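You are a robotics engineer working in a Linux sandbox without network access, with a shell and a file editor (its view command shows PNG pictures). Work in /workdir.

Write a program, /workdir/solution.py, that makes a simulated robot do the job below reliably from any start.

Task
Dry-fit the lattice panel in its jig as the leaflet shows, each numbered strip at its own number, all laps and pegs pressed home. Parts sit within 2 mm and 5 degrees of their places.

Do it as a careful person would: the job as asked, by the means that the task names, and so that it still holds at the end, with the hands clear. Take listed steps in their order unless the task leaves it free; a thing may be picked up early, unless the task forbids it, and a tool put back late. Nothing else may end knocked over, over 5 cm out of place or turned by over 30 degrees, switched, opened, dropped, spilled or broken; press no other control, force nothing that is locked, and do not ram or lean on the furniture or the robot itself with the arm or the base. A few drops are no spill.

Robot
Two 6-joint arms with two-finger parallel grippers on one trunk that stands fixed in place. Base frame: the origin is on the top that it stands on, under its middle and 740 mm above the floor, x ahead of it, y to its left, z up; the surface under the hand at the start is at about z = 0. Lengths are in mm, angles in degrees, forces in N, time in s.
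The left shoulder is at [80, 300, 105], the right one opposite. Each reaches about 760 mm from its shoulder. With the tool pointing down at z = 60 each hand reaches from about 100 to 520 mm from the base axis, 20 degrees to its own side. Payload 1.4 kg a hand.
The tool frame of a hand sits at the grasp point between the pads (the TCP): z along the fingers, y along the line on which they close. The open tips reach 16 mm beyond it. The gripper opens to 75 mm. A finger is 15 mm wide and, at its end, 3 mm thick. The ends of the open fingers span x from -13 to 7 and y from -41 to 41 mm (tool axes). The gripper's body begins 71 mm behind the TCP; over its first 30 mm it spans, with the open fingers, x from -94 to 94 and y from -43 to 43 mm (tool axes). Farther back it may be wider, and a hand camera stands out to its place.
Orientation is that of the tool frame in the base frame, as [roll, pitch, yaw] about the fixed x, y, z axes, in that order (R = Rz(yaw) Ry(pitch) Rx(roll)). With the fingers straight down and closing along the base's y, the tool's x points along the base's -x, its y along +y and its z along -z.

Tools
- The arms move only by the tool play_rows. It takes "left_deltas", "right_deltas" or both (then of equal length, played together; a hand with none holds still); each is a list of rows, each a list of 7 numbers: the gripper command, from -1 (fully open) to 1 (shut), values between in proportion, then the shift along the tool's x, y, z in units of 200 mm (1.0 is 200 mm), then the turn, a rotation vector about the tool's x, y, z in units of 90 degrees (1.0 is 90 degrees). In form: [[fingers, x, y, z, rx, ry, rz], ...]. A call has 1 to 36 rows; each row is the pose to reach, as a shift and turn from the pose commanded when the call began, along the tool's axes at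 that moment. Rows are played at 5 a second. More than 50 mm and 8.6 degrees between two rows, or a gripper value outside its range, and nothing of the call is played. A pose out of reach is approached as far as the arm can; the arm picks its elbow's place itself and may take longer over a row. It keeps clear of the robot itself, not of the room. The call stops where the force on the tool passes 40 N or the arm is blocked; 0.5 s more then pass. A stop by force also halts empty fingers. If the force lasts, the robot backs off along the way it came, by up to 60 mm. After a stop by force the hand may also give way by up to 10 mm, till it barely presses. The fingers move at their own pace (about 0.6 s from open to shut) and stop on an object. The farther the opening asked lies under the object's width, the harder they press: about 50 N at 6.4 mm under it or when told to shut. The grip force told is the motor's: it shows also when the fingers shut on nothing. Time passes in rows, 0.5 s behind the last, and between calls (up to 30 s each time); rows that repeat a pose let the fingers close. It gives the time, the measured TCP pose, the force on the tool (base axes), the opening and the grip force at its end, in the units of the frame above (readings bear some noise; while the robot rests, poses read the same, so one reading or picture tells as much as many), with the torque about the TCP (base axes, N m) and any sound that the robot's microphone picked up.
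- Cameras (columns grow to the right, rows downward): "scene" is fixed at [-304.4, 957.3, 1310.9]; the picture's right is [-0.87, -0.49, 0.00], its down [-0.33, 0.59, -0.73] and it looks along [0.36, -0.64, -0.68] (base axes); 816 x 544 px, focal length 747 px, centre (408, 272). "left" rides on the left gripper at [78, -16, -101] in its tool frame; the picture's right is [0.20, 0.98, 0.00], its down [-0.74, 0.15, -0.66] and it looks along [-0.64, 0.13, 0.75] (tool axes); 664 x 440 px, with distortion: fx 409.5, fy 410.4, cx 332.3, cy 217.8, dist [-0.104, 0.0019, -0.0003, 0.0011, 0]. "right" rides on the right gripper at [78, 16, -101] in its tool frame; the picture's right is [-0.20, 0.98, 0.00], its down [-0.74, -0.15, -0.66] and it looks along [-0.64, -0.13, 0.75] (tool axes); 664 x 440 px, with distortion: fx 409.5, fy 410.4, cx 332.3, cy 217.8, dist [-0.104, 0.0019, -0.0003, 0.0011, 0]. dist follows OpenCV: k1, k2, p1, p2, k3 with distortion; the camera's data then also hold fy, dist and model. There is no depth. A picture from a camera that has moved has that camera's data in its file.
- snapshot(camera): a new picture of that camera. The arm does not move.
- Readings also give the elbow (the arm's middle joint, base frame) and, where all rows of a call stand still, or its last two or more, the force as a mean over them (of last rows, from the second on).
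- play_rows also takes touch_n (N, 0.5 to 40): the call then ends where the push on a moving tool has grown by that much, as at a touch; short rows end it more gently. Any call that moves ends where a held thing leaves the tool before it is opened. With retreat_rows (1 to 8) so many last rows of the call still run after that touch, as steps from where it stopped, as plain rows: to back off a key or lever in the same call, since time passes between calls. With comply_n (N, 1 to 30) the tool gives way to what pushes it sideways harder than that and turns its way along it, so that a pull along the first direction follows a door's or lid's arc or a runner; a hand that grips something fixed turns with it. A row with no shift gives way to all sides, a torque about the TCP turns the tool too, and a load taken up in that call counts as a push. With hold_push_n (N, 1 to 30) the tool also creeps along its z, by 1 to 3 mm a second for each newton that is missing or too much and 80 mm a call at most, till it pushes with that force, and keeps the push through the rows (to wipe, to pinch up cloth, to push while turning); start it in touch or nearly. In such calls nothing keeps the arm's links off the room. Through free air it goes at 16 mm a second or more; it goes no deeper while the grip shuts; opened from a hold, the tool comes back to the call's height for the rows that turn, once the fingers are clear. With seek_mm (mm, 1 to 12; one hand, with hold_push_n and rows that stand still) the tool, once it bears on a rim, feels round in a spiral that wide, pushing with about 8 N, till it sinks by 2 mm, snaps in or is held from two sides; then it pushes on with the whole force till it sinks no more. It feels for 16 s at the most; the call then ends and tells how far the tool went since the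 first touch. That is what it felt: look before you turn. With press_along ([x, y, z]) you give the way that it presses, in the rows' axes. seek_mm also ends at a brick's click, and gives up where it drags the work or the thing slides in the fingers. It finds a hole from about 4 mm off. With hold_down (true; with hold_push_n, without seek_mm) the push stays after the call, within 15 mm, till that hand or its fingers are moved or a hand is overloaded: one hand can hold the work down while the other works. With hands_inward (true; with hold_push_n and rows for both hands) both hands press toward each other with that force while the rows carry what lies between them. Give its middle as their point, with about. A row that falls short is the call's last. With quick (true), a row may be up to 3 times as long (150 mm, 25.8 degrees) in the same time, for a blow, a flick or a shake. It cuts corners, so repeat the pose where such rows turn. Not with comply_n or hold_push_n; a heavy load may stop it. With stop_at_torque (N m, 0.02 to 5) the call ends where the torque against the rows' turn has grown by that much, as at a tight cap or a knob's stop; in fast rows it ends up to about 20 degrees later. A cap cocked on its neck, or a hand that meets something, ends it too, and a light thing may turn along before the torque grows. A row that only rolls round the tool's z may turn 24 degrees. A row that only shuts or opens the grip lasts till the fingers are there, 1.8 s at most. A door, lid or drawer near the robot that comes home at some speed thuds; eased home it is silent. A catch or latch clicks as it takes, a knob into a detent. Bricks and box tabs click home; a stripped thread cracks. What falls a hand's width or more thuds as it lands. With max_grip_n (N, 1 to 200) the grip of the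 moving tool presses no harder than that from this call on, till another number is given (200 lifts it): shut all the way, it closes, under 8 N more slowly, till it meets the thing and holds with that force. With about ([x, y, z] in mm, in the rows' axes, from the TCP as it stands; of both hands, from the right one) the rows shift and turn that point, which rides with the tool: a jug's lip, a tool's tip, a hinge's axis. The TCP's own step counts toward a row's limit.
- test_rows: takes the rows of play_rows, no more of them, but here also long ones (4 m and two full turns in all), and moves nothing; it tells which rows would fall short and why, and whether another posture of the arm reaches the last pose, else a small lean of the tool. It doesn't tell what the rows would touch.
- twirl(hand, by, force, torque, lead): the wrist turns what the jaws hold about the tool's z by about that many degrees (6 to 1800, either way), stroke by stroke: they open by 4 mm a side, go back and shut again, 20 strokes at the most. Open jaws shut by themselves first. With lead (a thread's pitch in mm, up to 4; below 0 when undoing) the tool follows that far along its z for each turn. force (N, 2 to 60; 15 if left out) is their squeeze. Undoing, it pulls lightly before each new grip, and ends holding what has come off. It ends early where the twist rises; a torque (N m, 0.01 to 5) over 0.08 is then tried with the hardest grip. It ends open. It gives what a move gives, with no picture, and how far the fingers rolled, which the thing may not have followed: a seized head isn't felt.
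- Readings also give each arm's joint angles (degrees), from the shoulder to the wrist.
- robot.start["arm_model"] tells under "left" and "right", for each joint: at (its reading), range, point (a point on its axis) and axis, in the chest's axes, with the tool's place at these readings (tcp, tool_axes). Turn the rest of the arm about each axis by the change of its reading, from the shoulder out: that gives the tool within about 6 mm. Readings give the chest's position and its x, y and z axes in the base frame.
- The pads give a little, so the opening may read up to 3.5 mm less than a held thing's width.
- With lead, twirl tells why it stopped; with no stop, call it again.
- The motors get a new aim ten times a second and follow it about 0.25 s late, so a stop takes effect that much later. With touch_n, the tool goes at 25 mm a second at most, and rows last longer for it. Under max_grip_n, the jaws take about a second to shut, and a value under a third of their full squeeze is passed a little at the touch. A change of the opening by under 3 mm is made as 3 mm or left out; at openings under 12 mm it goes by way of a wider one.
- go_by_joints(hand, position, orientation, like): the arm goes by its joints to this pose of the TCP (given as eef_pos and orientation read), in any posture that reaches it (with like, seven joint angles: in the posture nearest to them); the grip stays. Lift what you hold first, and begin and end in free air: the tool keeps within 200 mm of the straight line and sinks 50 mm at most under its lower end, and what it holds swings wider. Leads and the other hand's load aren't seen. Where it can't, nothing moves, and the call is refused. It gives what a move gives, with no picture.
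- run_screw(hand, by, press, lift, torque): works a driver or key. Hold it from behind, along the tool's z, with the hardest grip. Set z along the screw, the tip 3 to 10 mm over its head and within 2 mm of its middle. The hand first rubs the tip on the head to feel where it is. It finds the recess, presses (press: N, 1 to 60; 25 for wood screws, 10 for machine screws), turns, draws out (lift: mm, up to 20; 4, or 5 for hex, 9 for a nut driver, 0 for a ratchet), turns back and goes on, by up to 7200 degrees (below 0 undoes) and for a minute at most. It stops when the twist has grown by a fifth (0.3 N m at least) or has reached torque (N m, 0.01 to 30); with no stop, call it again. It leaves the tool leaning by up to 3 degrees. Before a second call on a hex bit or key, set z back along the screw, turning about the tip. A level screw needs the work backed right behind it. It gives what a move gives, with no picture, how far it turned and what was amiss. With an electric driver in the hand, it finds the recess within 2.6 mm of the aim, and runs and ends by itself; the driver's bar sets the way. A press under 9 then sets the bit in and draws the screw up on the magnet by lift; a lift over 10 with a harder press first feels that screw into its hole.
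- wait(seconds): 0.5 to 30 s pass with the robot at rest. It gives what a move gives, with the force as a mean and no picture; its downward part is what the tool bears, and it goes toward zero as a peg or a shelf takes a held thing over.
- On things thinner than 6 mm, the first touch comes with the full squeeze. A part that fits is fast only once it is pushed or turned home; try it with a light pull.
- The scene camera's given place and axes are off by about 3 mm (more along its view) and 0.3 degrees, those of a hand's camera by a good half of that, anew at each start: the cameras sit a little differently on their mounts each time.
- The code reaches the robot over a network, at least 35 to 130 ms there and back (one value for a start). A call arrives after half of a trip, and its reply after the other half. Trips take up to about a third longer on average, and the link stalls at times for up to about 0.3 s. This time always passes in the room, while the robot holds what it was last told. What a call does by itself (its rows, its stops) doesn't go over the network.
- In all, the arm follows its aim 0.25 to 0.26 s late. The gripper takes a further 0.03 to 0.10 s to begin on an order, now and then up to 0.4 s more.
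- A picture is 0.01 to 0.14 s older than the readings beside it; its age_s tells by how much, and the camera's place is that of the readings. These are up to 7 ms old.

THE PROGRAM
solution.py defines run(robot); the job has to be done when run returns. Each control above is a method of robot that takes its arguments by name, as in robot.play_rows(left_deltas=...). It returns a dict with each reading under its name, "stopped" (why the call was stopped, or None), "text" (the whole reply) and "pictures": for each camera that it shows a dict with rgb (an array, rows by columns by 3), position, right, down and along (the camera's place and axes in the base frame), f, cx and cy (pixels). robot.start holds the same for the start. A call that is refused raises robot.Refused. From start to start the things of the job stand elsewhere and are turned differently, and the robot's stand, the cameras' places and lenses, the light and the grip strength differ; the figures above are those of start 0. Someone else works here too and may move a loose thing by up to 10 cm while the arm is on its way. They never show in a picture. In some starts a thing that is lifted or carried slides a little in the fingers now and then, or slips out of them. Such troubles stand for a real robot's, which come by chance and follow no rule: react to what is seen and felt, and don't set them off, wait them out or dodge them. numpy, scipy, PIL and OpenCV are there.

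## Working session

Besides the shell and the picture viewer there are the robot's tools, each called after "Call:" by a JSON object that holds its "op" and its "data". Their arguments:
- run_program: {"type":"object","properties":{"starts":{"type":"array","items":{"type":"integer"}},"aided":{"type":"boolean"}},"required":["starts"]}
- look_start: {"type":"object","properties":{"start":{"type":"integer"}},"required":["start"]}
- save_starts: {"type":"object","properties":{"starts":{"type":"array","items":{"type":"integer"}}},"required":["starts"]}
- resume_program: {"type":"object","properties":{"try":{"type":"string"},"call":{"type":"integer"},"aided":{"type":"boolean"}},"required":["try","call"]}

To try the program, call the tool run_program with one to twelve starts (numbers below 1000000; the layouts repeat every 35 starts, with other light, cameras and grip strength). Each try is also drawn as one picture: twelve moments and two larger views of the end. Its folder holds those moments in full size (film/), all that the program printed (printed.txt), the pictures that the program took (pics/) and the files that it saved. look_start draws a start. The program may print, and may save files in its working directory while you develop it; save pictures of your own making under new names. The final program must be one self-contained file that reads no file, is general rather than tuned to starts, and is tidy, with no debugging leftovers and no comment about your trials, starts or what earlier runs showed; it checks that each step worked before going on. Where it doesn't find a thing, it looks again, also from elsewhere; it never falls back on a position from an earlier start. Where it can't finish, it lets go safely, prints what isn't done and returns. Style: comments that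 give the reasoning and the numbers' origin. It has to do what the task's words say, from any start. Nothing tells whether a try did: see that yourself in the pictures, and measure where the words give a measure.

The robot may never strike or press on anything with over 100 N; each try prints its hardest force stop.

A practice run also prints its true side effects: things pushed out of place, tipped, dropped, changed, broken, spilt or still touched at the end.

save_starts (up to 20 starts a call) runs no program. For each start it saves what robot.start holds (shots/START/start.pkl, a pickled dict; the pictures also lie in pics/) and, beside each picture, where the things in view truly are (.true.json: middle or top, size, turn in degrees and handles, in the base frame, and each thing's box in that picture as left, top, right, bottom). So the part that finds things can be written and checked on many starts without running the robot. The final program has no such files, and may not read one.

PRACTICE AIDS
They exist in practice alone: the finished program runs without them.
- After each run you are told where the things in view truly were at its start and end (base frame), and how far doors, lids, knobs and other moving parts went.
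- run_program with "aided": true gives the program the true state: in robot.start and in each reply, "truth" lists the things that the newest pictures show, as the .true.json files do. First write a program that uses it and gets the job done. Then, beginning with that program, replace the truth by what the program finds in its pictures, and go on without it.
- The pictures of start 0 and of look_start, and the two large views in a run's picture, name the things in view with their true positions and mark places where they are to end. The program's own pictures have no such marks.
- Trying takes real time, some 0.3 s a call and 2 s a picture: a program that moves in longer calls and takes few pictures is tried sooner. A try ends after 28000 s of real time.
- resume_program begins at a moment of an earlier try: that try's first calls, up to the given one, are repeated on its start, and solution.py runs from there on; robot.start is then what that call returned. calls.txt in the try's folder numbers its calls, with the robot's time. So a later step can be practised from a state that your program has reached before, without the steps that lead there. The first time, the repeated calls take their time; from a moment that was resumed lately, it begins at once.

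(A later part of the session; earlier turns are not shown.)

```bash
cd /workdir && ls && wc -l src/*.py && cat dev/build.sh
```

```text
dev
pics
runs
shots
solution.py
src
start0
tmp
    72 src/a_geometry.py
   211 src/b_things.py
   231 src/c_vision.py
   362 src/d_arm.py
   127 src/e_finding.py
   179 src/f_planning.py
   351 src/g_workshop.py
   226 src/h_handling.py
   327 src/j_job.py
  2086 total
#!/bin/bash
# usage: dev/build.sh [dev files to append]  -> solution.py
cd /workdir; cat src/[a-z]_*.py "$@" > solution.py; python3 -m py_compile solution.py && rm -rf __pycache__
```

```bash
cd /workdir && cat src/j_job.py
```

```text
# ------------------------------------------------------------------------------------------------
# The job
# ------------------------------------------------------------------------------------------------

class Step:
    """A step of the leaflet.

    places: pose by number or name. ledges: the heights over its place at which a part may catch.
    aside: how far along its y it is offered, where a chamfer of the jig allows for that.
    firm: the push that brings it home.
    """

    def __init__(self, kind, places, ledges, aside=0., firm=12):
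        self.kind, self.places, self.ledges = kind, places, ledges
        self.aside, self.firm = aside, firm


STEPS = [
    Step(STILE, {'far': shift(67, 0, FLOOR) @ turn(Z, 90),
                 'near': shift(-67, 0, FLOOR) @ turn(Z, -90)}, (6,), aside=1),
    Step(RAIL, {'right': shift(0, -157, FLOOR),
                'left': shift(0, 157, FLOOR) @ turn(Z, 180)}, (8,), aside=-.9),
    Step(PEG, dict(zip(('far right', 'near right', 'far left', 'near left'), CORNERS)), (16,),
         firm=27),
    Step(CROSS, {number: shift(0, y, FLOOR) for number, y in NUMBER_Y.items()}, (16,)),
    Step(LONG, {'far': shift(PITCH / 2, 0, FLOOR) @ turn(Z, 90),
                'near': shift(-PITCH / 2, 0, FLOOR) @ turn(Z, 90)}, (18, 16, 8.7)),
]


class Fitter(Handler):
    def wiggle(self, arm, T, push, side, along=0):
        """Pushes the held part down at T while it is rubbed to and fro, in all directions in turn.

        The wrist gives 4 mm to a newton, so forces decide where the part goes rather than aims.
        The strokes die away, which leaves it in their middle.
        """
        part, seat = arm.load
        arm.plan = arm.solve(T @ inv(seat), arm.heading)
        t = np.arange(1, 19)
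        heading = RANDOM.uniform(0, 2 * np.pi) + t * np.pi / t[-1]
        size = side * np.minimum(t / 3, (t[-1] - t) / 8).clip(0, 1)
        stroke = size * np.sin(t * np.pi / 2)
        twisting = size * np.sin(t * 2 * np.pi / 3) * .3 * part.kind.length / 1000
        arm.exert(T, np.c_[stroke * np.cos(heading) + along, stroke * np.sin(heading),
                           np.full(len(t), -push), twisting])

    def press(self, arm, T, seat, force):
        """Presses down on what is at seat in the tool; returns its height over T after that.

        The push is eased off first, as the arm bends under it in a way that isn't read.
        """
        for push, rows in ((force, 4), (3, 2)):
            here = T @ pose((inv(T) @ arm.tool @ seat)[:3, 3].clip((-1, -1, 0), (1, 1, 99)))
            arm.plan = arm.solve(here @ inv(seat), arm.heading)
            arm.exert(here, np.outer(np.minimum(np.arange(1, rows + 1) / (rows - 1), 1),
                                     (0, 0, -push, 0)))
        return (inv(T) @ arm.tool @ seat)[Z, 3]

    def tip_in(self, arm, T, end):
        """Puts a rail in one end first, and levels it with that end pushed against the stile.

        Slid about level on the laps, it would drag the loose stiles together.
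        """
        unseat = inv(arm.load[1])
        tipped = T @ shift(-2.5 * end, 0, 8) @ turn(Y, 3 * end)  # 2.6 mm in, and 2.6 mm clear
        trim = inv(tipped @ unseat) @ arm.descend(tipped @ unseat, (19, 14, 8, 3, 0))
        note('', arm.offset(T))
        arm.exert(T, np.array([(2.5 * end, 0, 0, 0)] * 3))
        note('>', arm.offset(T))
        arm.exert(T, np.array([(2.5 * end, 0, -.5, 0)] * 6), up(T, 2) @ unseat @ trim)
        note('t', arm.offset(T))
        return T @ unseat @ trim

    def sink(self, arm, step, T):
        """Works the held part down, ledge by ledge, until it is home."""
        seat, centre, end = arm.load[1], np.zeros(2), 0
        if step.kind is RAIL:
            end = RANDOM.choice((-1, 1))
            tool = self.tip_in(arm, T, end)
        else:
            tool = arm.descend(T @ inv(seat), step.ledges[0] + np.array([10, 6, 3]))
            note('', arm.offset(T))
        for ledge in (*step.ledges, 0):
            # On a ledge the height reads up to 2 mm low; 4.5 mm beyond it the push is about 4 N.
            passed = max(ledge - 3.3, 3)
            if arm.offset(T)[Z] > passed and not end:
                arm.move(up(tool, max(ledge - 4.5, -1.5)), step=2.5)
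                note('v', arm.offset(T))
            stuck = 0
            while (height := arm.offset(T)[Z]) > passed:
                if stuck == (5 if end else 9):
                    raise Trouble(f'the {step.kind.name} is stuck {height:.0f} mm over its place')
                self.wiggle(arm, T @ shift(*centre, height), 3, 1.5 + .5 * stuck, 1.5 * end)
                note('~', arm.offset(T))
                centre = (centre - .4 * arm.offset(T)[:2]).clip(-4, 4)
                if step.kind is PEG or stuck in (4, 7):
                    self.press(arm, T, seat, min(step.firm, 20 + stuck))
                    note('p', arm.offset(T))
                stuck += arm.offset(T)[Z] > height - 1.2
        for _ in range(3):
            height = self.press(arm, T, seat, step.firm)
            note('P', arm.offset(T))
            if height < 1.2:
                return
            self.wiggle(arm, up(T, height), 5, 3)
        raise Trouble(f'the {step.kind.name} does not go home')

    def fit(self, arm, step, place):
        """Fits the held part and lets go of it. If it sticks, it is lifted and offered again."""
        part, _ = arm.load
        for tries_left in (2, 1, 0):
            T = self.bring(arm, place)
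            try:
                self.sink(arm, step, T @ shift(y=step.aside))
                break
            except Trouble as trouble:
                if arm.adrift or not arm.holds(part.kind):
                    raise
                height = arm.offset(T)[Z]
                # Pulling on a peg that has begun to bind would lift the rail; and what is nearly
                # home may only sit low in the fingers. The inspection sees to both.
                if height < (13 if part.kind is PEG else 3):
                    break
                if not tries_left:
                    raise
                print(f'Trying again, as {trouble}.')
                self.withdraw(arm)
        if step.kind is STILE:  # against its fence, which leaves the most room for the rails
            arm.exert(T, np.array([(0, -3, -1, 0)] * 3))
        part.fitted = True
        self.release(arm, T)

    def seating(self, parts):
        """Measures fitted parts, from as many sides as it takes.

        Gives for each its twist from its place and the heights of its ends; None if not seen.
        """
        priors, levers, firmness, pulls = {}, {}, {}, {}
        for part in parts:
            half = part.kind.length / 2
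            priors[part] = variances(.4, .4, 3, .3, .5 if part.kind is PEG else 170 / half, .15)
            levers[part] = np.array([(0, 0, 1, 0, np.radians(x), 0) for x in (half, -half)])
            firmness[part], pulls[part] = np.linalg.inv(priors[part]), np.zeros(6)

        def doubt(part):
            return (levers[part] @ np.linalg.solve(firmness[part], levers[part].T)).trace() ** .5

        for _ in range(8):
            doubtful = [part for part in parts if doubt(part) > .8]
            if not doubtful:
                break
            points = [apply(part.pose, [(x * part.kind.length, 0, part.kind.height)
                                        for x in (-.45, 0, .45)]) for part in doubtful]
            view = self.look_at(np.vstack(points), distances=(170, 290), variety=.7)
            for part in parts if view.anchored else []:
                fit = Fit(view, [part.thing], self.things(part) + view.hand, part.pose, priors[part])
                if fit.share > .45 and fit.count >= 12:
                    firmness[part] += fit.information
                    pulls[part] += (fit.information + np.linalg.inv(priors[part])) @ fit.x
        twists = {part: np.linalg.solve(firmness[part], pulls[part]) for part in parts}
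        trace('seating', *[f'{p.kind.name[:2]}{(levers[p] @ twists[p]).round(1)}{doubt(p):.1f}' for p in parts])
        return {part: (twists[part], levers[part] @ twists[part]) if doubt(part) < 2 else None
                for part in parts}

    def tamp(self, part, x, force):
        """Presses on a fitted part with shut fingertips; returns how high it stands there."""
        spot = part.pose @ shift(x, 0, part.kind.height)
        leans, yaws = (a.ravel() for a in np.meshgrid(range(-10, 41, 10), range(0, 360, 30)))
        # Upright, the tips' middle goes to the spot; leaning, their lower edge does.
        held = (shift(x, 0, part.kind.height) @ turn(Z, yaws) @ DOWN @ turn(Y, -leans)
                @ shift(4 * np.sign(leans), 0, -TIP - np.abs(leans) / 40))
        ways = [(cost + (lean / 20) ** 2, arm, tool) for arm in self.arms
                for lean, cost, tool in zip(leans, *self.ways_to_hold(arm, part, part.pose, held)[:2])]
        cost, arm, tool = min(ways, key=lambda way: way[0])
        if np.isinf(cost):
            raise Trouble(f'the {part.kind.name} can not be pressed on')
        self.travel(arm, arm.solve(up(tool, HOVER)), 0)
        self.look(arm)
        arm.move(arm.descend(tool, (22, 17, 14)), step=2.5)
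        height = self.press(arm, spot, inv(tool) @ spot, force)
        trace('tamped', part.kind.name, x, height)
        self.withdraw(arm)
        return height

    def inspect(self, step):
        """Checks all that is fitted, and presses home what stands proud.

        A part of this step that still isn't home counts as loose again. Others are returned.
        """
        parts = [part for part in self.parts if part.fitted]
        for last in (False, True):
            seats, parts = self.seating(parts), []
            for part, seat in seats.items():
                if seat and seat[1].max() < 1.3 + .3 * last:  # the task allows 2 mm
                    continue
                if part.kind is PEG:  # hard to see against the frame, so touch decides
                    if self.tamp(part, 0, 28) > 1.2:
                        parts.append(part)
                    continue
                parts.append(part)
                if seat and not last:
                    for x, height in zip((-.4, .4), seat[1]):
                        if height > 1:
                            self.tamp(part, x * part.kind.length, 15)
        for part in parts:
            if part.kind is step.kind and part.kind is not PEG:
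                if seats[part]:
                    part.pose, part.fitted = part.pose @ twist(seats[part][0]), False
                else:
                    self.lose(part)
        return [part for part in parts if part.fitted]


class Builder(Fitter):
    def __init__(self, robot):
        super().__init__(robot)
        self.proud = []  # parts that are in their places, but were not found to be home

    def open_places(self, step):
        return {name: T for name, T in step.places.items()
                if not any(part.fitted and norm(part.pose[:3, 3] - T[:3, 3]) < 12
                           for part in self.parts)}

    def next_move(self, step):
        """The cheapest move toward an open place: part, place, arm, grasp and where to.

        None if a part had to be drawn nearer instead.
        """
        loose = [part for part in self.parts if part.kind is step.kind and not part.fitted]
        self.search(loose)
        if step.kind is CROSS:
            self.read_numbers()
        loose, moves = [part for part in loose if part.pose is not None], []
        for name, goal in self.open_places(step).items():
            moves += [(self.plan(part, goal), part, goal) for part in loose
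                      if step.kind is not CROSS or part.number == name]
            moves = [move for move in moves if np.isfinite(move[0][0])]
            if moves and not self.setbacks:
                break
        if not moves:
            if any(np.isinf(self.grasp_costs(part, part.pose).min()) and self.tug(part)
                   for part in loose):
                return None
            raise Trouble(f'no {step.kind.name} is found that can be brought to its place')
        (cost, arm, grasp, target), part, goal = min(moves, key=lambda move: move[0][0])
        trace('plan', cost, part.kind.name, arm.side, untwist(GRASPS[part.kind][0][grasp]), untwist(part.pose), '->', 'goal' if target is goal else 'stop', untwist(target))
        return part, goal, arm, grasp, target

    def advance(self, step):
        """Moves one part, to its place or toward it."""
        move = self.next_move(step)
        if move:
            part, goal, arm, grasp, target = move
            self.pick(part, arm, grasp)
            if target is goal:
                self.fit(arm, step, goal)
                self.setbacks = 0
            else:
                self.set_down(arm, target)

    def free_hands(self):
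        """After a setback: notes what was dropped, and stands down what is still held."""
        for arm in self.arms:
            if arm.load and not arm.holds(arm.load[0].kind):
                part, seat = arm.load
                arm.load, part.pose = None, arm.tool @ seat
                trace('DROPPED', part.kind.name, untwist(part.pose))
                self.lose(part)
            if arm.load or arm.tool[2, 3] < 100:
                self.withdraw(arm)
            if arm.load:
                part, seat = arm.load
                spots = self.stopovers(part)
                costs = [self.ways_to_hold(arm, part, T, inv(seat)[None])[0][0] for T in spots]
                self.set_down(arm, spots[np.argmin(costs + RANDOM.uniform(0, 1, len(costs)))])

    def do(self, step):
        """Works at a step until all its parts are seen to be home."""
        for _ in range(12 + 6 * step.kind.count):
            try:
                checkpoint(self)
                self.free_hands()
                if self.open_places(step):
                    self.advance(step)
                    continue
                self.proud = self.inspect(step)
                if not self.open_places(step):
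                    return
            except Trouble as trouble:
                print(f'Setback: {trouble}.')
                self.setbacks += 1
                if self.setbacks > 6:
                    break
        raise Trouble(f'the {step.kind.name}s could not be fitted')

    def build(self):
        self.begin()
        self.search(self.parts)
        for step in STEPS:
            self.do(step)

    def finish(self):
        """Stands down what is held, takes the hands away, and tells what isn't done."""
        if self.base is not None:
            for _ in range(3):
                try:
                    self.free_hands()
                    for arm in self.arms:
                        self.travel(arm, self.parking(arm), 40, alone=False)
                    break
                except Trouble as trouble:
                    print(f'Setback: {trouble}.')
        undone = [f'{step.kind.name} ({name})' for step in STEPS for name in self.open_places(step)]
        undone += [f'a {part.kind.name} may not be home' for part in self.proud]
        print(f'Not done: {", ".join(undone)}.' if undone else 'The panel is fitted.')


def run(robot):
    builder = Builder(robot)
    try:
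        builder.build()
    except Trouble as trouble:
        print(f'Giving up: {trouble}.')
    finally:
        builder.finish()
```

```bash
cd /workdir && cat src/h_handling.py
```

```text
# ------------------------------------------------------------------------------------------------
# Taking parts up and putting them down
# ------------------------------------------------------------------------------------------------

GRASPS = {kind: grasps(kind) for kind in KINDS}
REGRASP = 5  # costs as much as a grasp that leans by 45 degrees or is 90 mm off the middle


class Handler(Workshop):
    def ways_to_hold(self, arm, part, T, held):
        """For each grasp (a tool pose on the part) with the part at T: cost, tool pose, opening."""
        kind = part.kind
        tools = T @ kind.alike[:, None] @ held
        costs, q = strain(arm, tools)
        openings, usable = np.zeros(costs.shape), np.isfinite(costs)
        if usable.any():
            space = self.space(arm, part, parked=True)
            # The fingertips go down to 1.5 mm over rack or fence; the room beside them and around
            # the arm shows in the gap that is left a little higher up.
            higher = arm.solve(up(tools[usable], 6))
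            widths = kind.width + np.array([9, 14, 20])
            tight = np.array([np.where(space.clearance(q[usable], width) > .5,
                                       21 / space.clearance(higher, width).clip(.1, 7) - 3 + cost,
                                       np.inf) for width, cost in zip(widths, (2, .6, 0))])
            above = space.clearance(arm.solve(up(tools[usable], HOVER)), widths[-1])
            costs[usable] += tight.min(0) + np.where(above > 5, 60 / above.clip(5, 15) - 4, np.inf)
            openings[usable] = widths[tight.argmin(0)]
        best = costs.argmin(0), np.arange(len(held))
        return costs[best], tools[best], openings[best]

    def grasp_costs(self, part, T):
        """By arm and grasp."""
        held, costs = GRASPS[part.kind]
        return np.array([self.ways_to_hold(arm, part, T, held)[0] + costs / 2 for arm in self.arms])

    def stopovers(self, part):
        """Poses in which a part can be left standing, to be taken anew."""
        kind = part.kind
        count = 6000
        places = apply(self.base, RANDOM.uniform((0, -500, 0), (500, 500, 0), (count, 3)))
        spots = shift(*places.T[:2]) @ turn(Z, 15 * RANDOM.integers(24, size=count))
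        xs = np.linspace(-1, 1, 21) * (kind.length / 2 + 10)
        ys = np.array([-1, 1, -1, 0, 1]) * (kind.width / 2 + np.array([9, 9, 3, 0, 3]))
        points = apply(spots, list(itertools.product(xs, ys, [0])))
        x0, x1, y0, y1 = BENCH_AREA
        keep = ((points[..., :2] > (x0 + 20, y0)) & (points[..., :2] < (x1, y1))).all((1, 2))
        spots, points = spots[keep], points[keep]
        # Only the bench, the fixture and the fitted frame are firm enough to stand on.
        firm = FIXTURE + [each.thing for each in self.parts
                          if each.fitted and each.kind in (STILE, RAIL) and kind is not PEG]
        heights = heights_of(firm, points).reshape(-1, len(xs), len(ys))
        tops = heights.max((1, 2))
        borne = (heights[:, :, 2:] > tops[:, None, None] - .3).all(2)
        keep = np.all([borne[:, (side * xs > .15 * kind.length) & (side * xs < .3 * kind.length)]
                       .any(1) for side in (-1, 1)], 0)
        spots, points = up(spots, tops)[keep], points[keep] + tops[keep, None, None] * (0, 0, 1)
        feet = [capsule(*apply(arm.calibration.root, [(0, 0, -105), (0, 0, 0)]), 50)
                for arm in self.arms]
        blocks = [(T @ frame, half, radius) for shape, T in self.things(part)
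                  if not any(shape is each for each, _ in firm)
                  for frame, half, radius in shape.blocks]
        room = Space(None, blocks + self.body() + feet).distance(points.reshape(-1, 3))
        return spots[room.reshape(len(spots), -1).min(1) > 8][:250]

    def plan(self, part, goal):
        """The best next move for a part: cost, arm, grasp, and the goal or a stopover."""
        def best(costs):
            arm, grasp = np.unravel_index(costs.argmin(), costs.shape)
            return costs.min(), self.arms[arm], grasp

        start, end = self.grasp_costs(part, part.pose), self.grasp_costs(part, goal)
        start += RANDOM.uniform(0, 2 * self.setbacks, start.shape)  # so as not to fail alike again
        options = [(*best(start + end), goal)]
        if options[0][0] > start.min() + end.min() + REGRASP:
            spots = self.stopovers(part)
            held, costs = GRASPS[part.kind]
            tools = spots.reshape(-1, 1, 1, 4, 4) @ part.kind.alike[:, None] @ held
            rough = np.stack([strain(arm, tools)[0].min(1) + costs / 2 for arm in self.arms], 1)
            rough = (rough + start).min((1, 2)) + (rough + end).min((1, 2))
            for k in np.argsort(rough)[:40]:
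                if rough[k] + REGRASP < min(option[0] for option in options):
                    there = self.grasp_costs(part, spots[k])
                    cost, arm, grasp = best(start + there)
                    options.append((cost + (there + end).min() + REGRASP, arm, grasp, spots[k]))
        return min(options, key=lambda option: option[0])

    def close_on(self, part, arm, held, opening):
        """Shuts the fingers at a tool pose on a part, after a last look at it from above."""
        kind = part.kind
        self.travel(arm, arm.solve(up(part.pose @ held, HOVER)), opening)
        view = self.look(arm)
        found = self.match(self.survey(view, part), kind, part.pose, (2, 2, 1, .2, .2, 1))
        if found is None:
            self.lose(part)
            self.take_stock(view)
            raise Trouble(f'the {kind.name} is not where it was')
        trace('refit', untwist(inv(part.pose) @ found[0]))
        part.pose = found[0]
        tool = part.pose @ held
        arm.descend(tool, (24, 16, 7, 0))
        if arm.tool[2, 3] > tool[2, 3] + 3:
            raise Trouble(f'the fingers did not get down beside the {kind.name}')
        arm.grip(0)
        trace('gripped', untwist(inv(tool) @ arm.tool), arm.gap, arm.force)
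        return tool

    def pick(self, part, arm, grasp):
        kind = part.kind
        _, (tool,), (opening,) = self.ways_to_hold(arm, part, part.pose, GRASPS[kind][0][[grasp]])
        held = inv(part.pose) @ tool
        tool = self.close_on(part, arm, held, opening)
        if not arm.holds(kind):
            arm.grip(opening)
            self.lose(part)
            raise Trouble(f'the fingers did not close on the {kind.name}')
        # The pads centre the part and square it to themselves.
        miss = untwist(inv(tool) @ arm.tool)
        arm.load = part, inv(held @ twist(miss * (1, 0, 1, 0, 1, 0)))
        part.pose, part.fitted = None, False
        arm.move(up(tool, HOVER), step=5)
        self.look_in_hand(arm)

    def plan_tug(self, part, hook):
        """How to draw a part nearer that is too far off to be grasped squarely; None if no way.

        The fingers can lean toward it, and so reach farther, if they straddle it askew; it turns
        as they shut. Farther still they can hook behind it, shut, but that would topple a strip.
        Gives arm, tool pose on the part, opening, and the pull.
        """
        kind, count, options = part.kind, 60000, []
        spans = (15, 45, 25, 50, 10) if hook else (kind.length / 2 - 15, 0, 55, 7, 35)
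        along, across, skew, tilt, lean = (RANDOM.uniform(-span, span, count) for span in spans)
        opening, lengths = 0 if hook else 75, RANDOM.uniform(60 if hook else 0, 90, count)
        held = (shift(along, across, 6 if hook else 9)
                @ turn(Z, skew + 180 * RANDOM.integers(2, size=count))
                @ turn(X, tilt) @ DOWN @ turn(Y, lean) @ shift(z=-TIP))
        turned = part.pose @ shift(along) @ turn(Z, np.outer((0, .5, 1), skew)) @ shift(-along)
        balls = part_balls(kind, shift(z=4))
        for arm in self.arms:
            inward = (arm.calibration.root - part.pose)[:3, 3] * (1, 1, 0)
            pulls = pose(np.outer(lengths, inward / norm(inward)))
            costs, q = strain(arm, part.pose @ held)
            costs += (lean / 20) ** 2 + (skew / 30) ** 2 + (tilt / spans[3]) ** 2 - lengths / 20
            behind = -across * (inward @ part.pose[:3, Y]) / norm(inward)
            costs[hook & (behind < kind.width / 2)] = np.inf
            beside, around = self.space(arm, parked=True), self.space(arm, part, True, low=-50)
            for k in np.argsort(costs)[:min(np.isfinite(costs).sum(), 500)]:
                swept = apply(np.vstack([turned[:, k], pulls[k] @ turned[:, k]]), balls[:, :3])
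                pulled = arm.solve(pulls[[k]] @ part.pose @ held[k])
                room = min(beside.clearance(q[[k]], opening)[0],
                           around.clearance(pulled, opening)[0] - 2,
                           around.distance(swept.reshape(-1, 3)).min() - balls[0, 3])
                if room > 1:
                    options.append((costs[k] - min(room, 6) / 2, arm, held[k], opening, pulls[k]))
        return min(options, key=lambda option: option[0])[1:] if options else None

    def tug(self, part):
        """Draws a part nearer over the bench; says whether there was a way to."""
        way = self.plan_tug(part, False) or part.kind in (STILE, RAIL) and self.plan_tug(part, True)
        if way:
            arm, held, opening, pull = way
            trace('tug', untwist(part.pose), untwist(held), opening, pull[:2, 3])
            self.close_on(part, arm, held, opening)
            arm.move(pull @ arm.planned, step=4)
            arm.relax()
            arm.grip(opening)
            part.pose = pull @ part.pose
            self.lose(part)  # how far it has turned isn't known, so it is looked for anew
            arm.move(up(arm.planned, HOVER), step=6)
        return bool(way)

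    def look_in_hand(self, arm):
        """Looks past the held part, and measures how it sits in the fingers.

        It may be a little off along itself from the start; it may also have slid and swung.
        """
        part, seat = arm.load
        view = self.look(arm)
        pinch = pose((0, 0, TIP - 4), seat[:3, :3])
        frame = view.camera @ inv(arm.calibration.mount) @ pinch
        still, slid = (Fit(view, view.hand[1:], view.hand[:1] + self.things(), frame,
                           variances(along, .4, down, .2, swing, .25))
                       for along, down, swing in ((1.2, .25, .3), (2.5, 2.5, 3.5)))
        trace('in hand', still.x, still.share, still.count, '|', slid.x, slid.share, slid.count)
        fit = slid if slid.share > max(still.share + .08, .42) else still
        if fit.share > .4:
            arm.load = part, pinch @ twist(fit.x) @ inv(pinch) @ seat

    def bring(self, arm, T):
        """Carries the held part over T; returns the pose, of those alike, that it is to get."""
        part, seat = arm.load
        (cost,), (tool,), _ = self.ways_to_hold(arm, part, up(T, 2.5), inv(seat)[None])
        tool = up(tool, -2.5)
        if np.isinf(cost):
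            raise Trouble(f'the {part.kind.name} can not be brought there as it is held')
        self.travel(arm, arm.solve(up(tool, HOVER)))
        self.look_in_hand(arm)
        return tool @ seat

    def set_down(self, arm, T):
        """Stands the held part on a level surface."""
        T = self.bring(arm, T)
        arm.move(up(arm.descend(T @ inv(arm.load[1]), (20, 11, 5)), -1), step=2)
        arm.exert(T, np.array([(0, 0, -2, 0)] * 2))
        trace('down', arm.offset(T), arm.force)
        if arm.offset(T)[Z] > 4:
            raise Trouble(f'something is in the way of the {arm.load[0].kind.name}')
        self.release(arm, T @ twist(arm.offset(T) * (1, 1, 0, 0, 0, 1)))

    def release(self, arm, T):
        part, _ = arm.load
        arm.relax()
        arm.load, part.pose = None, T
        arm.grip(part.kind.width + 9)
        arm.move(up(arm.planned, HOVER), step=6)

    def withdraw(self, arm):
        """Lifts a hand straight up, if it is down among the parts."""
        if arm.adrift:
            arm.anchor()
        arm.relax()
        lowest = (arm.tool @ arm.load[1] if arm.load else arm.tool @ shift(z=TIP))[2, 3]
        if lowest < 56:  # the pegs reach up to 47
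            arm.move(up(arm.planned, min(56 - lowest, HOVER + 2)), step=5)
```

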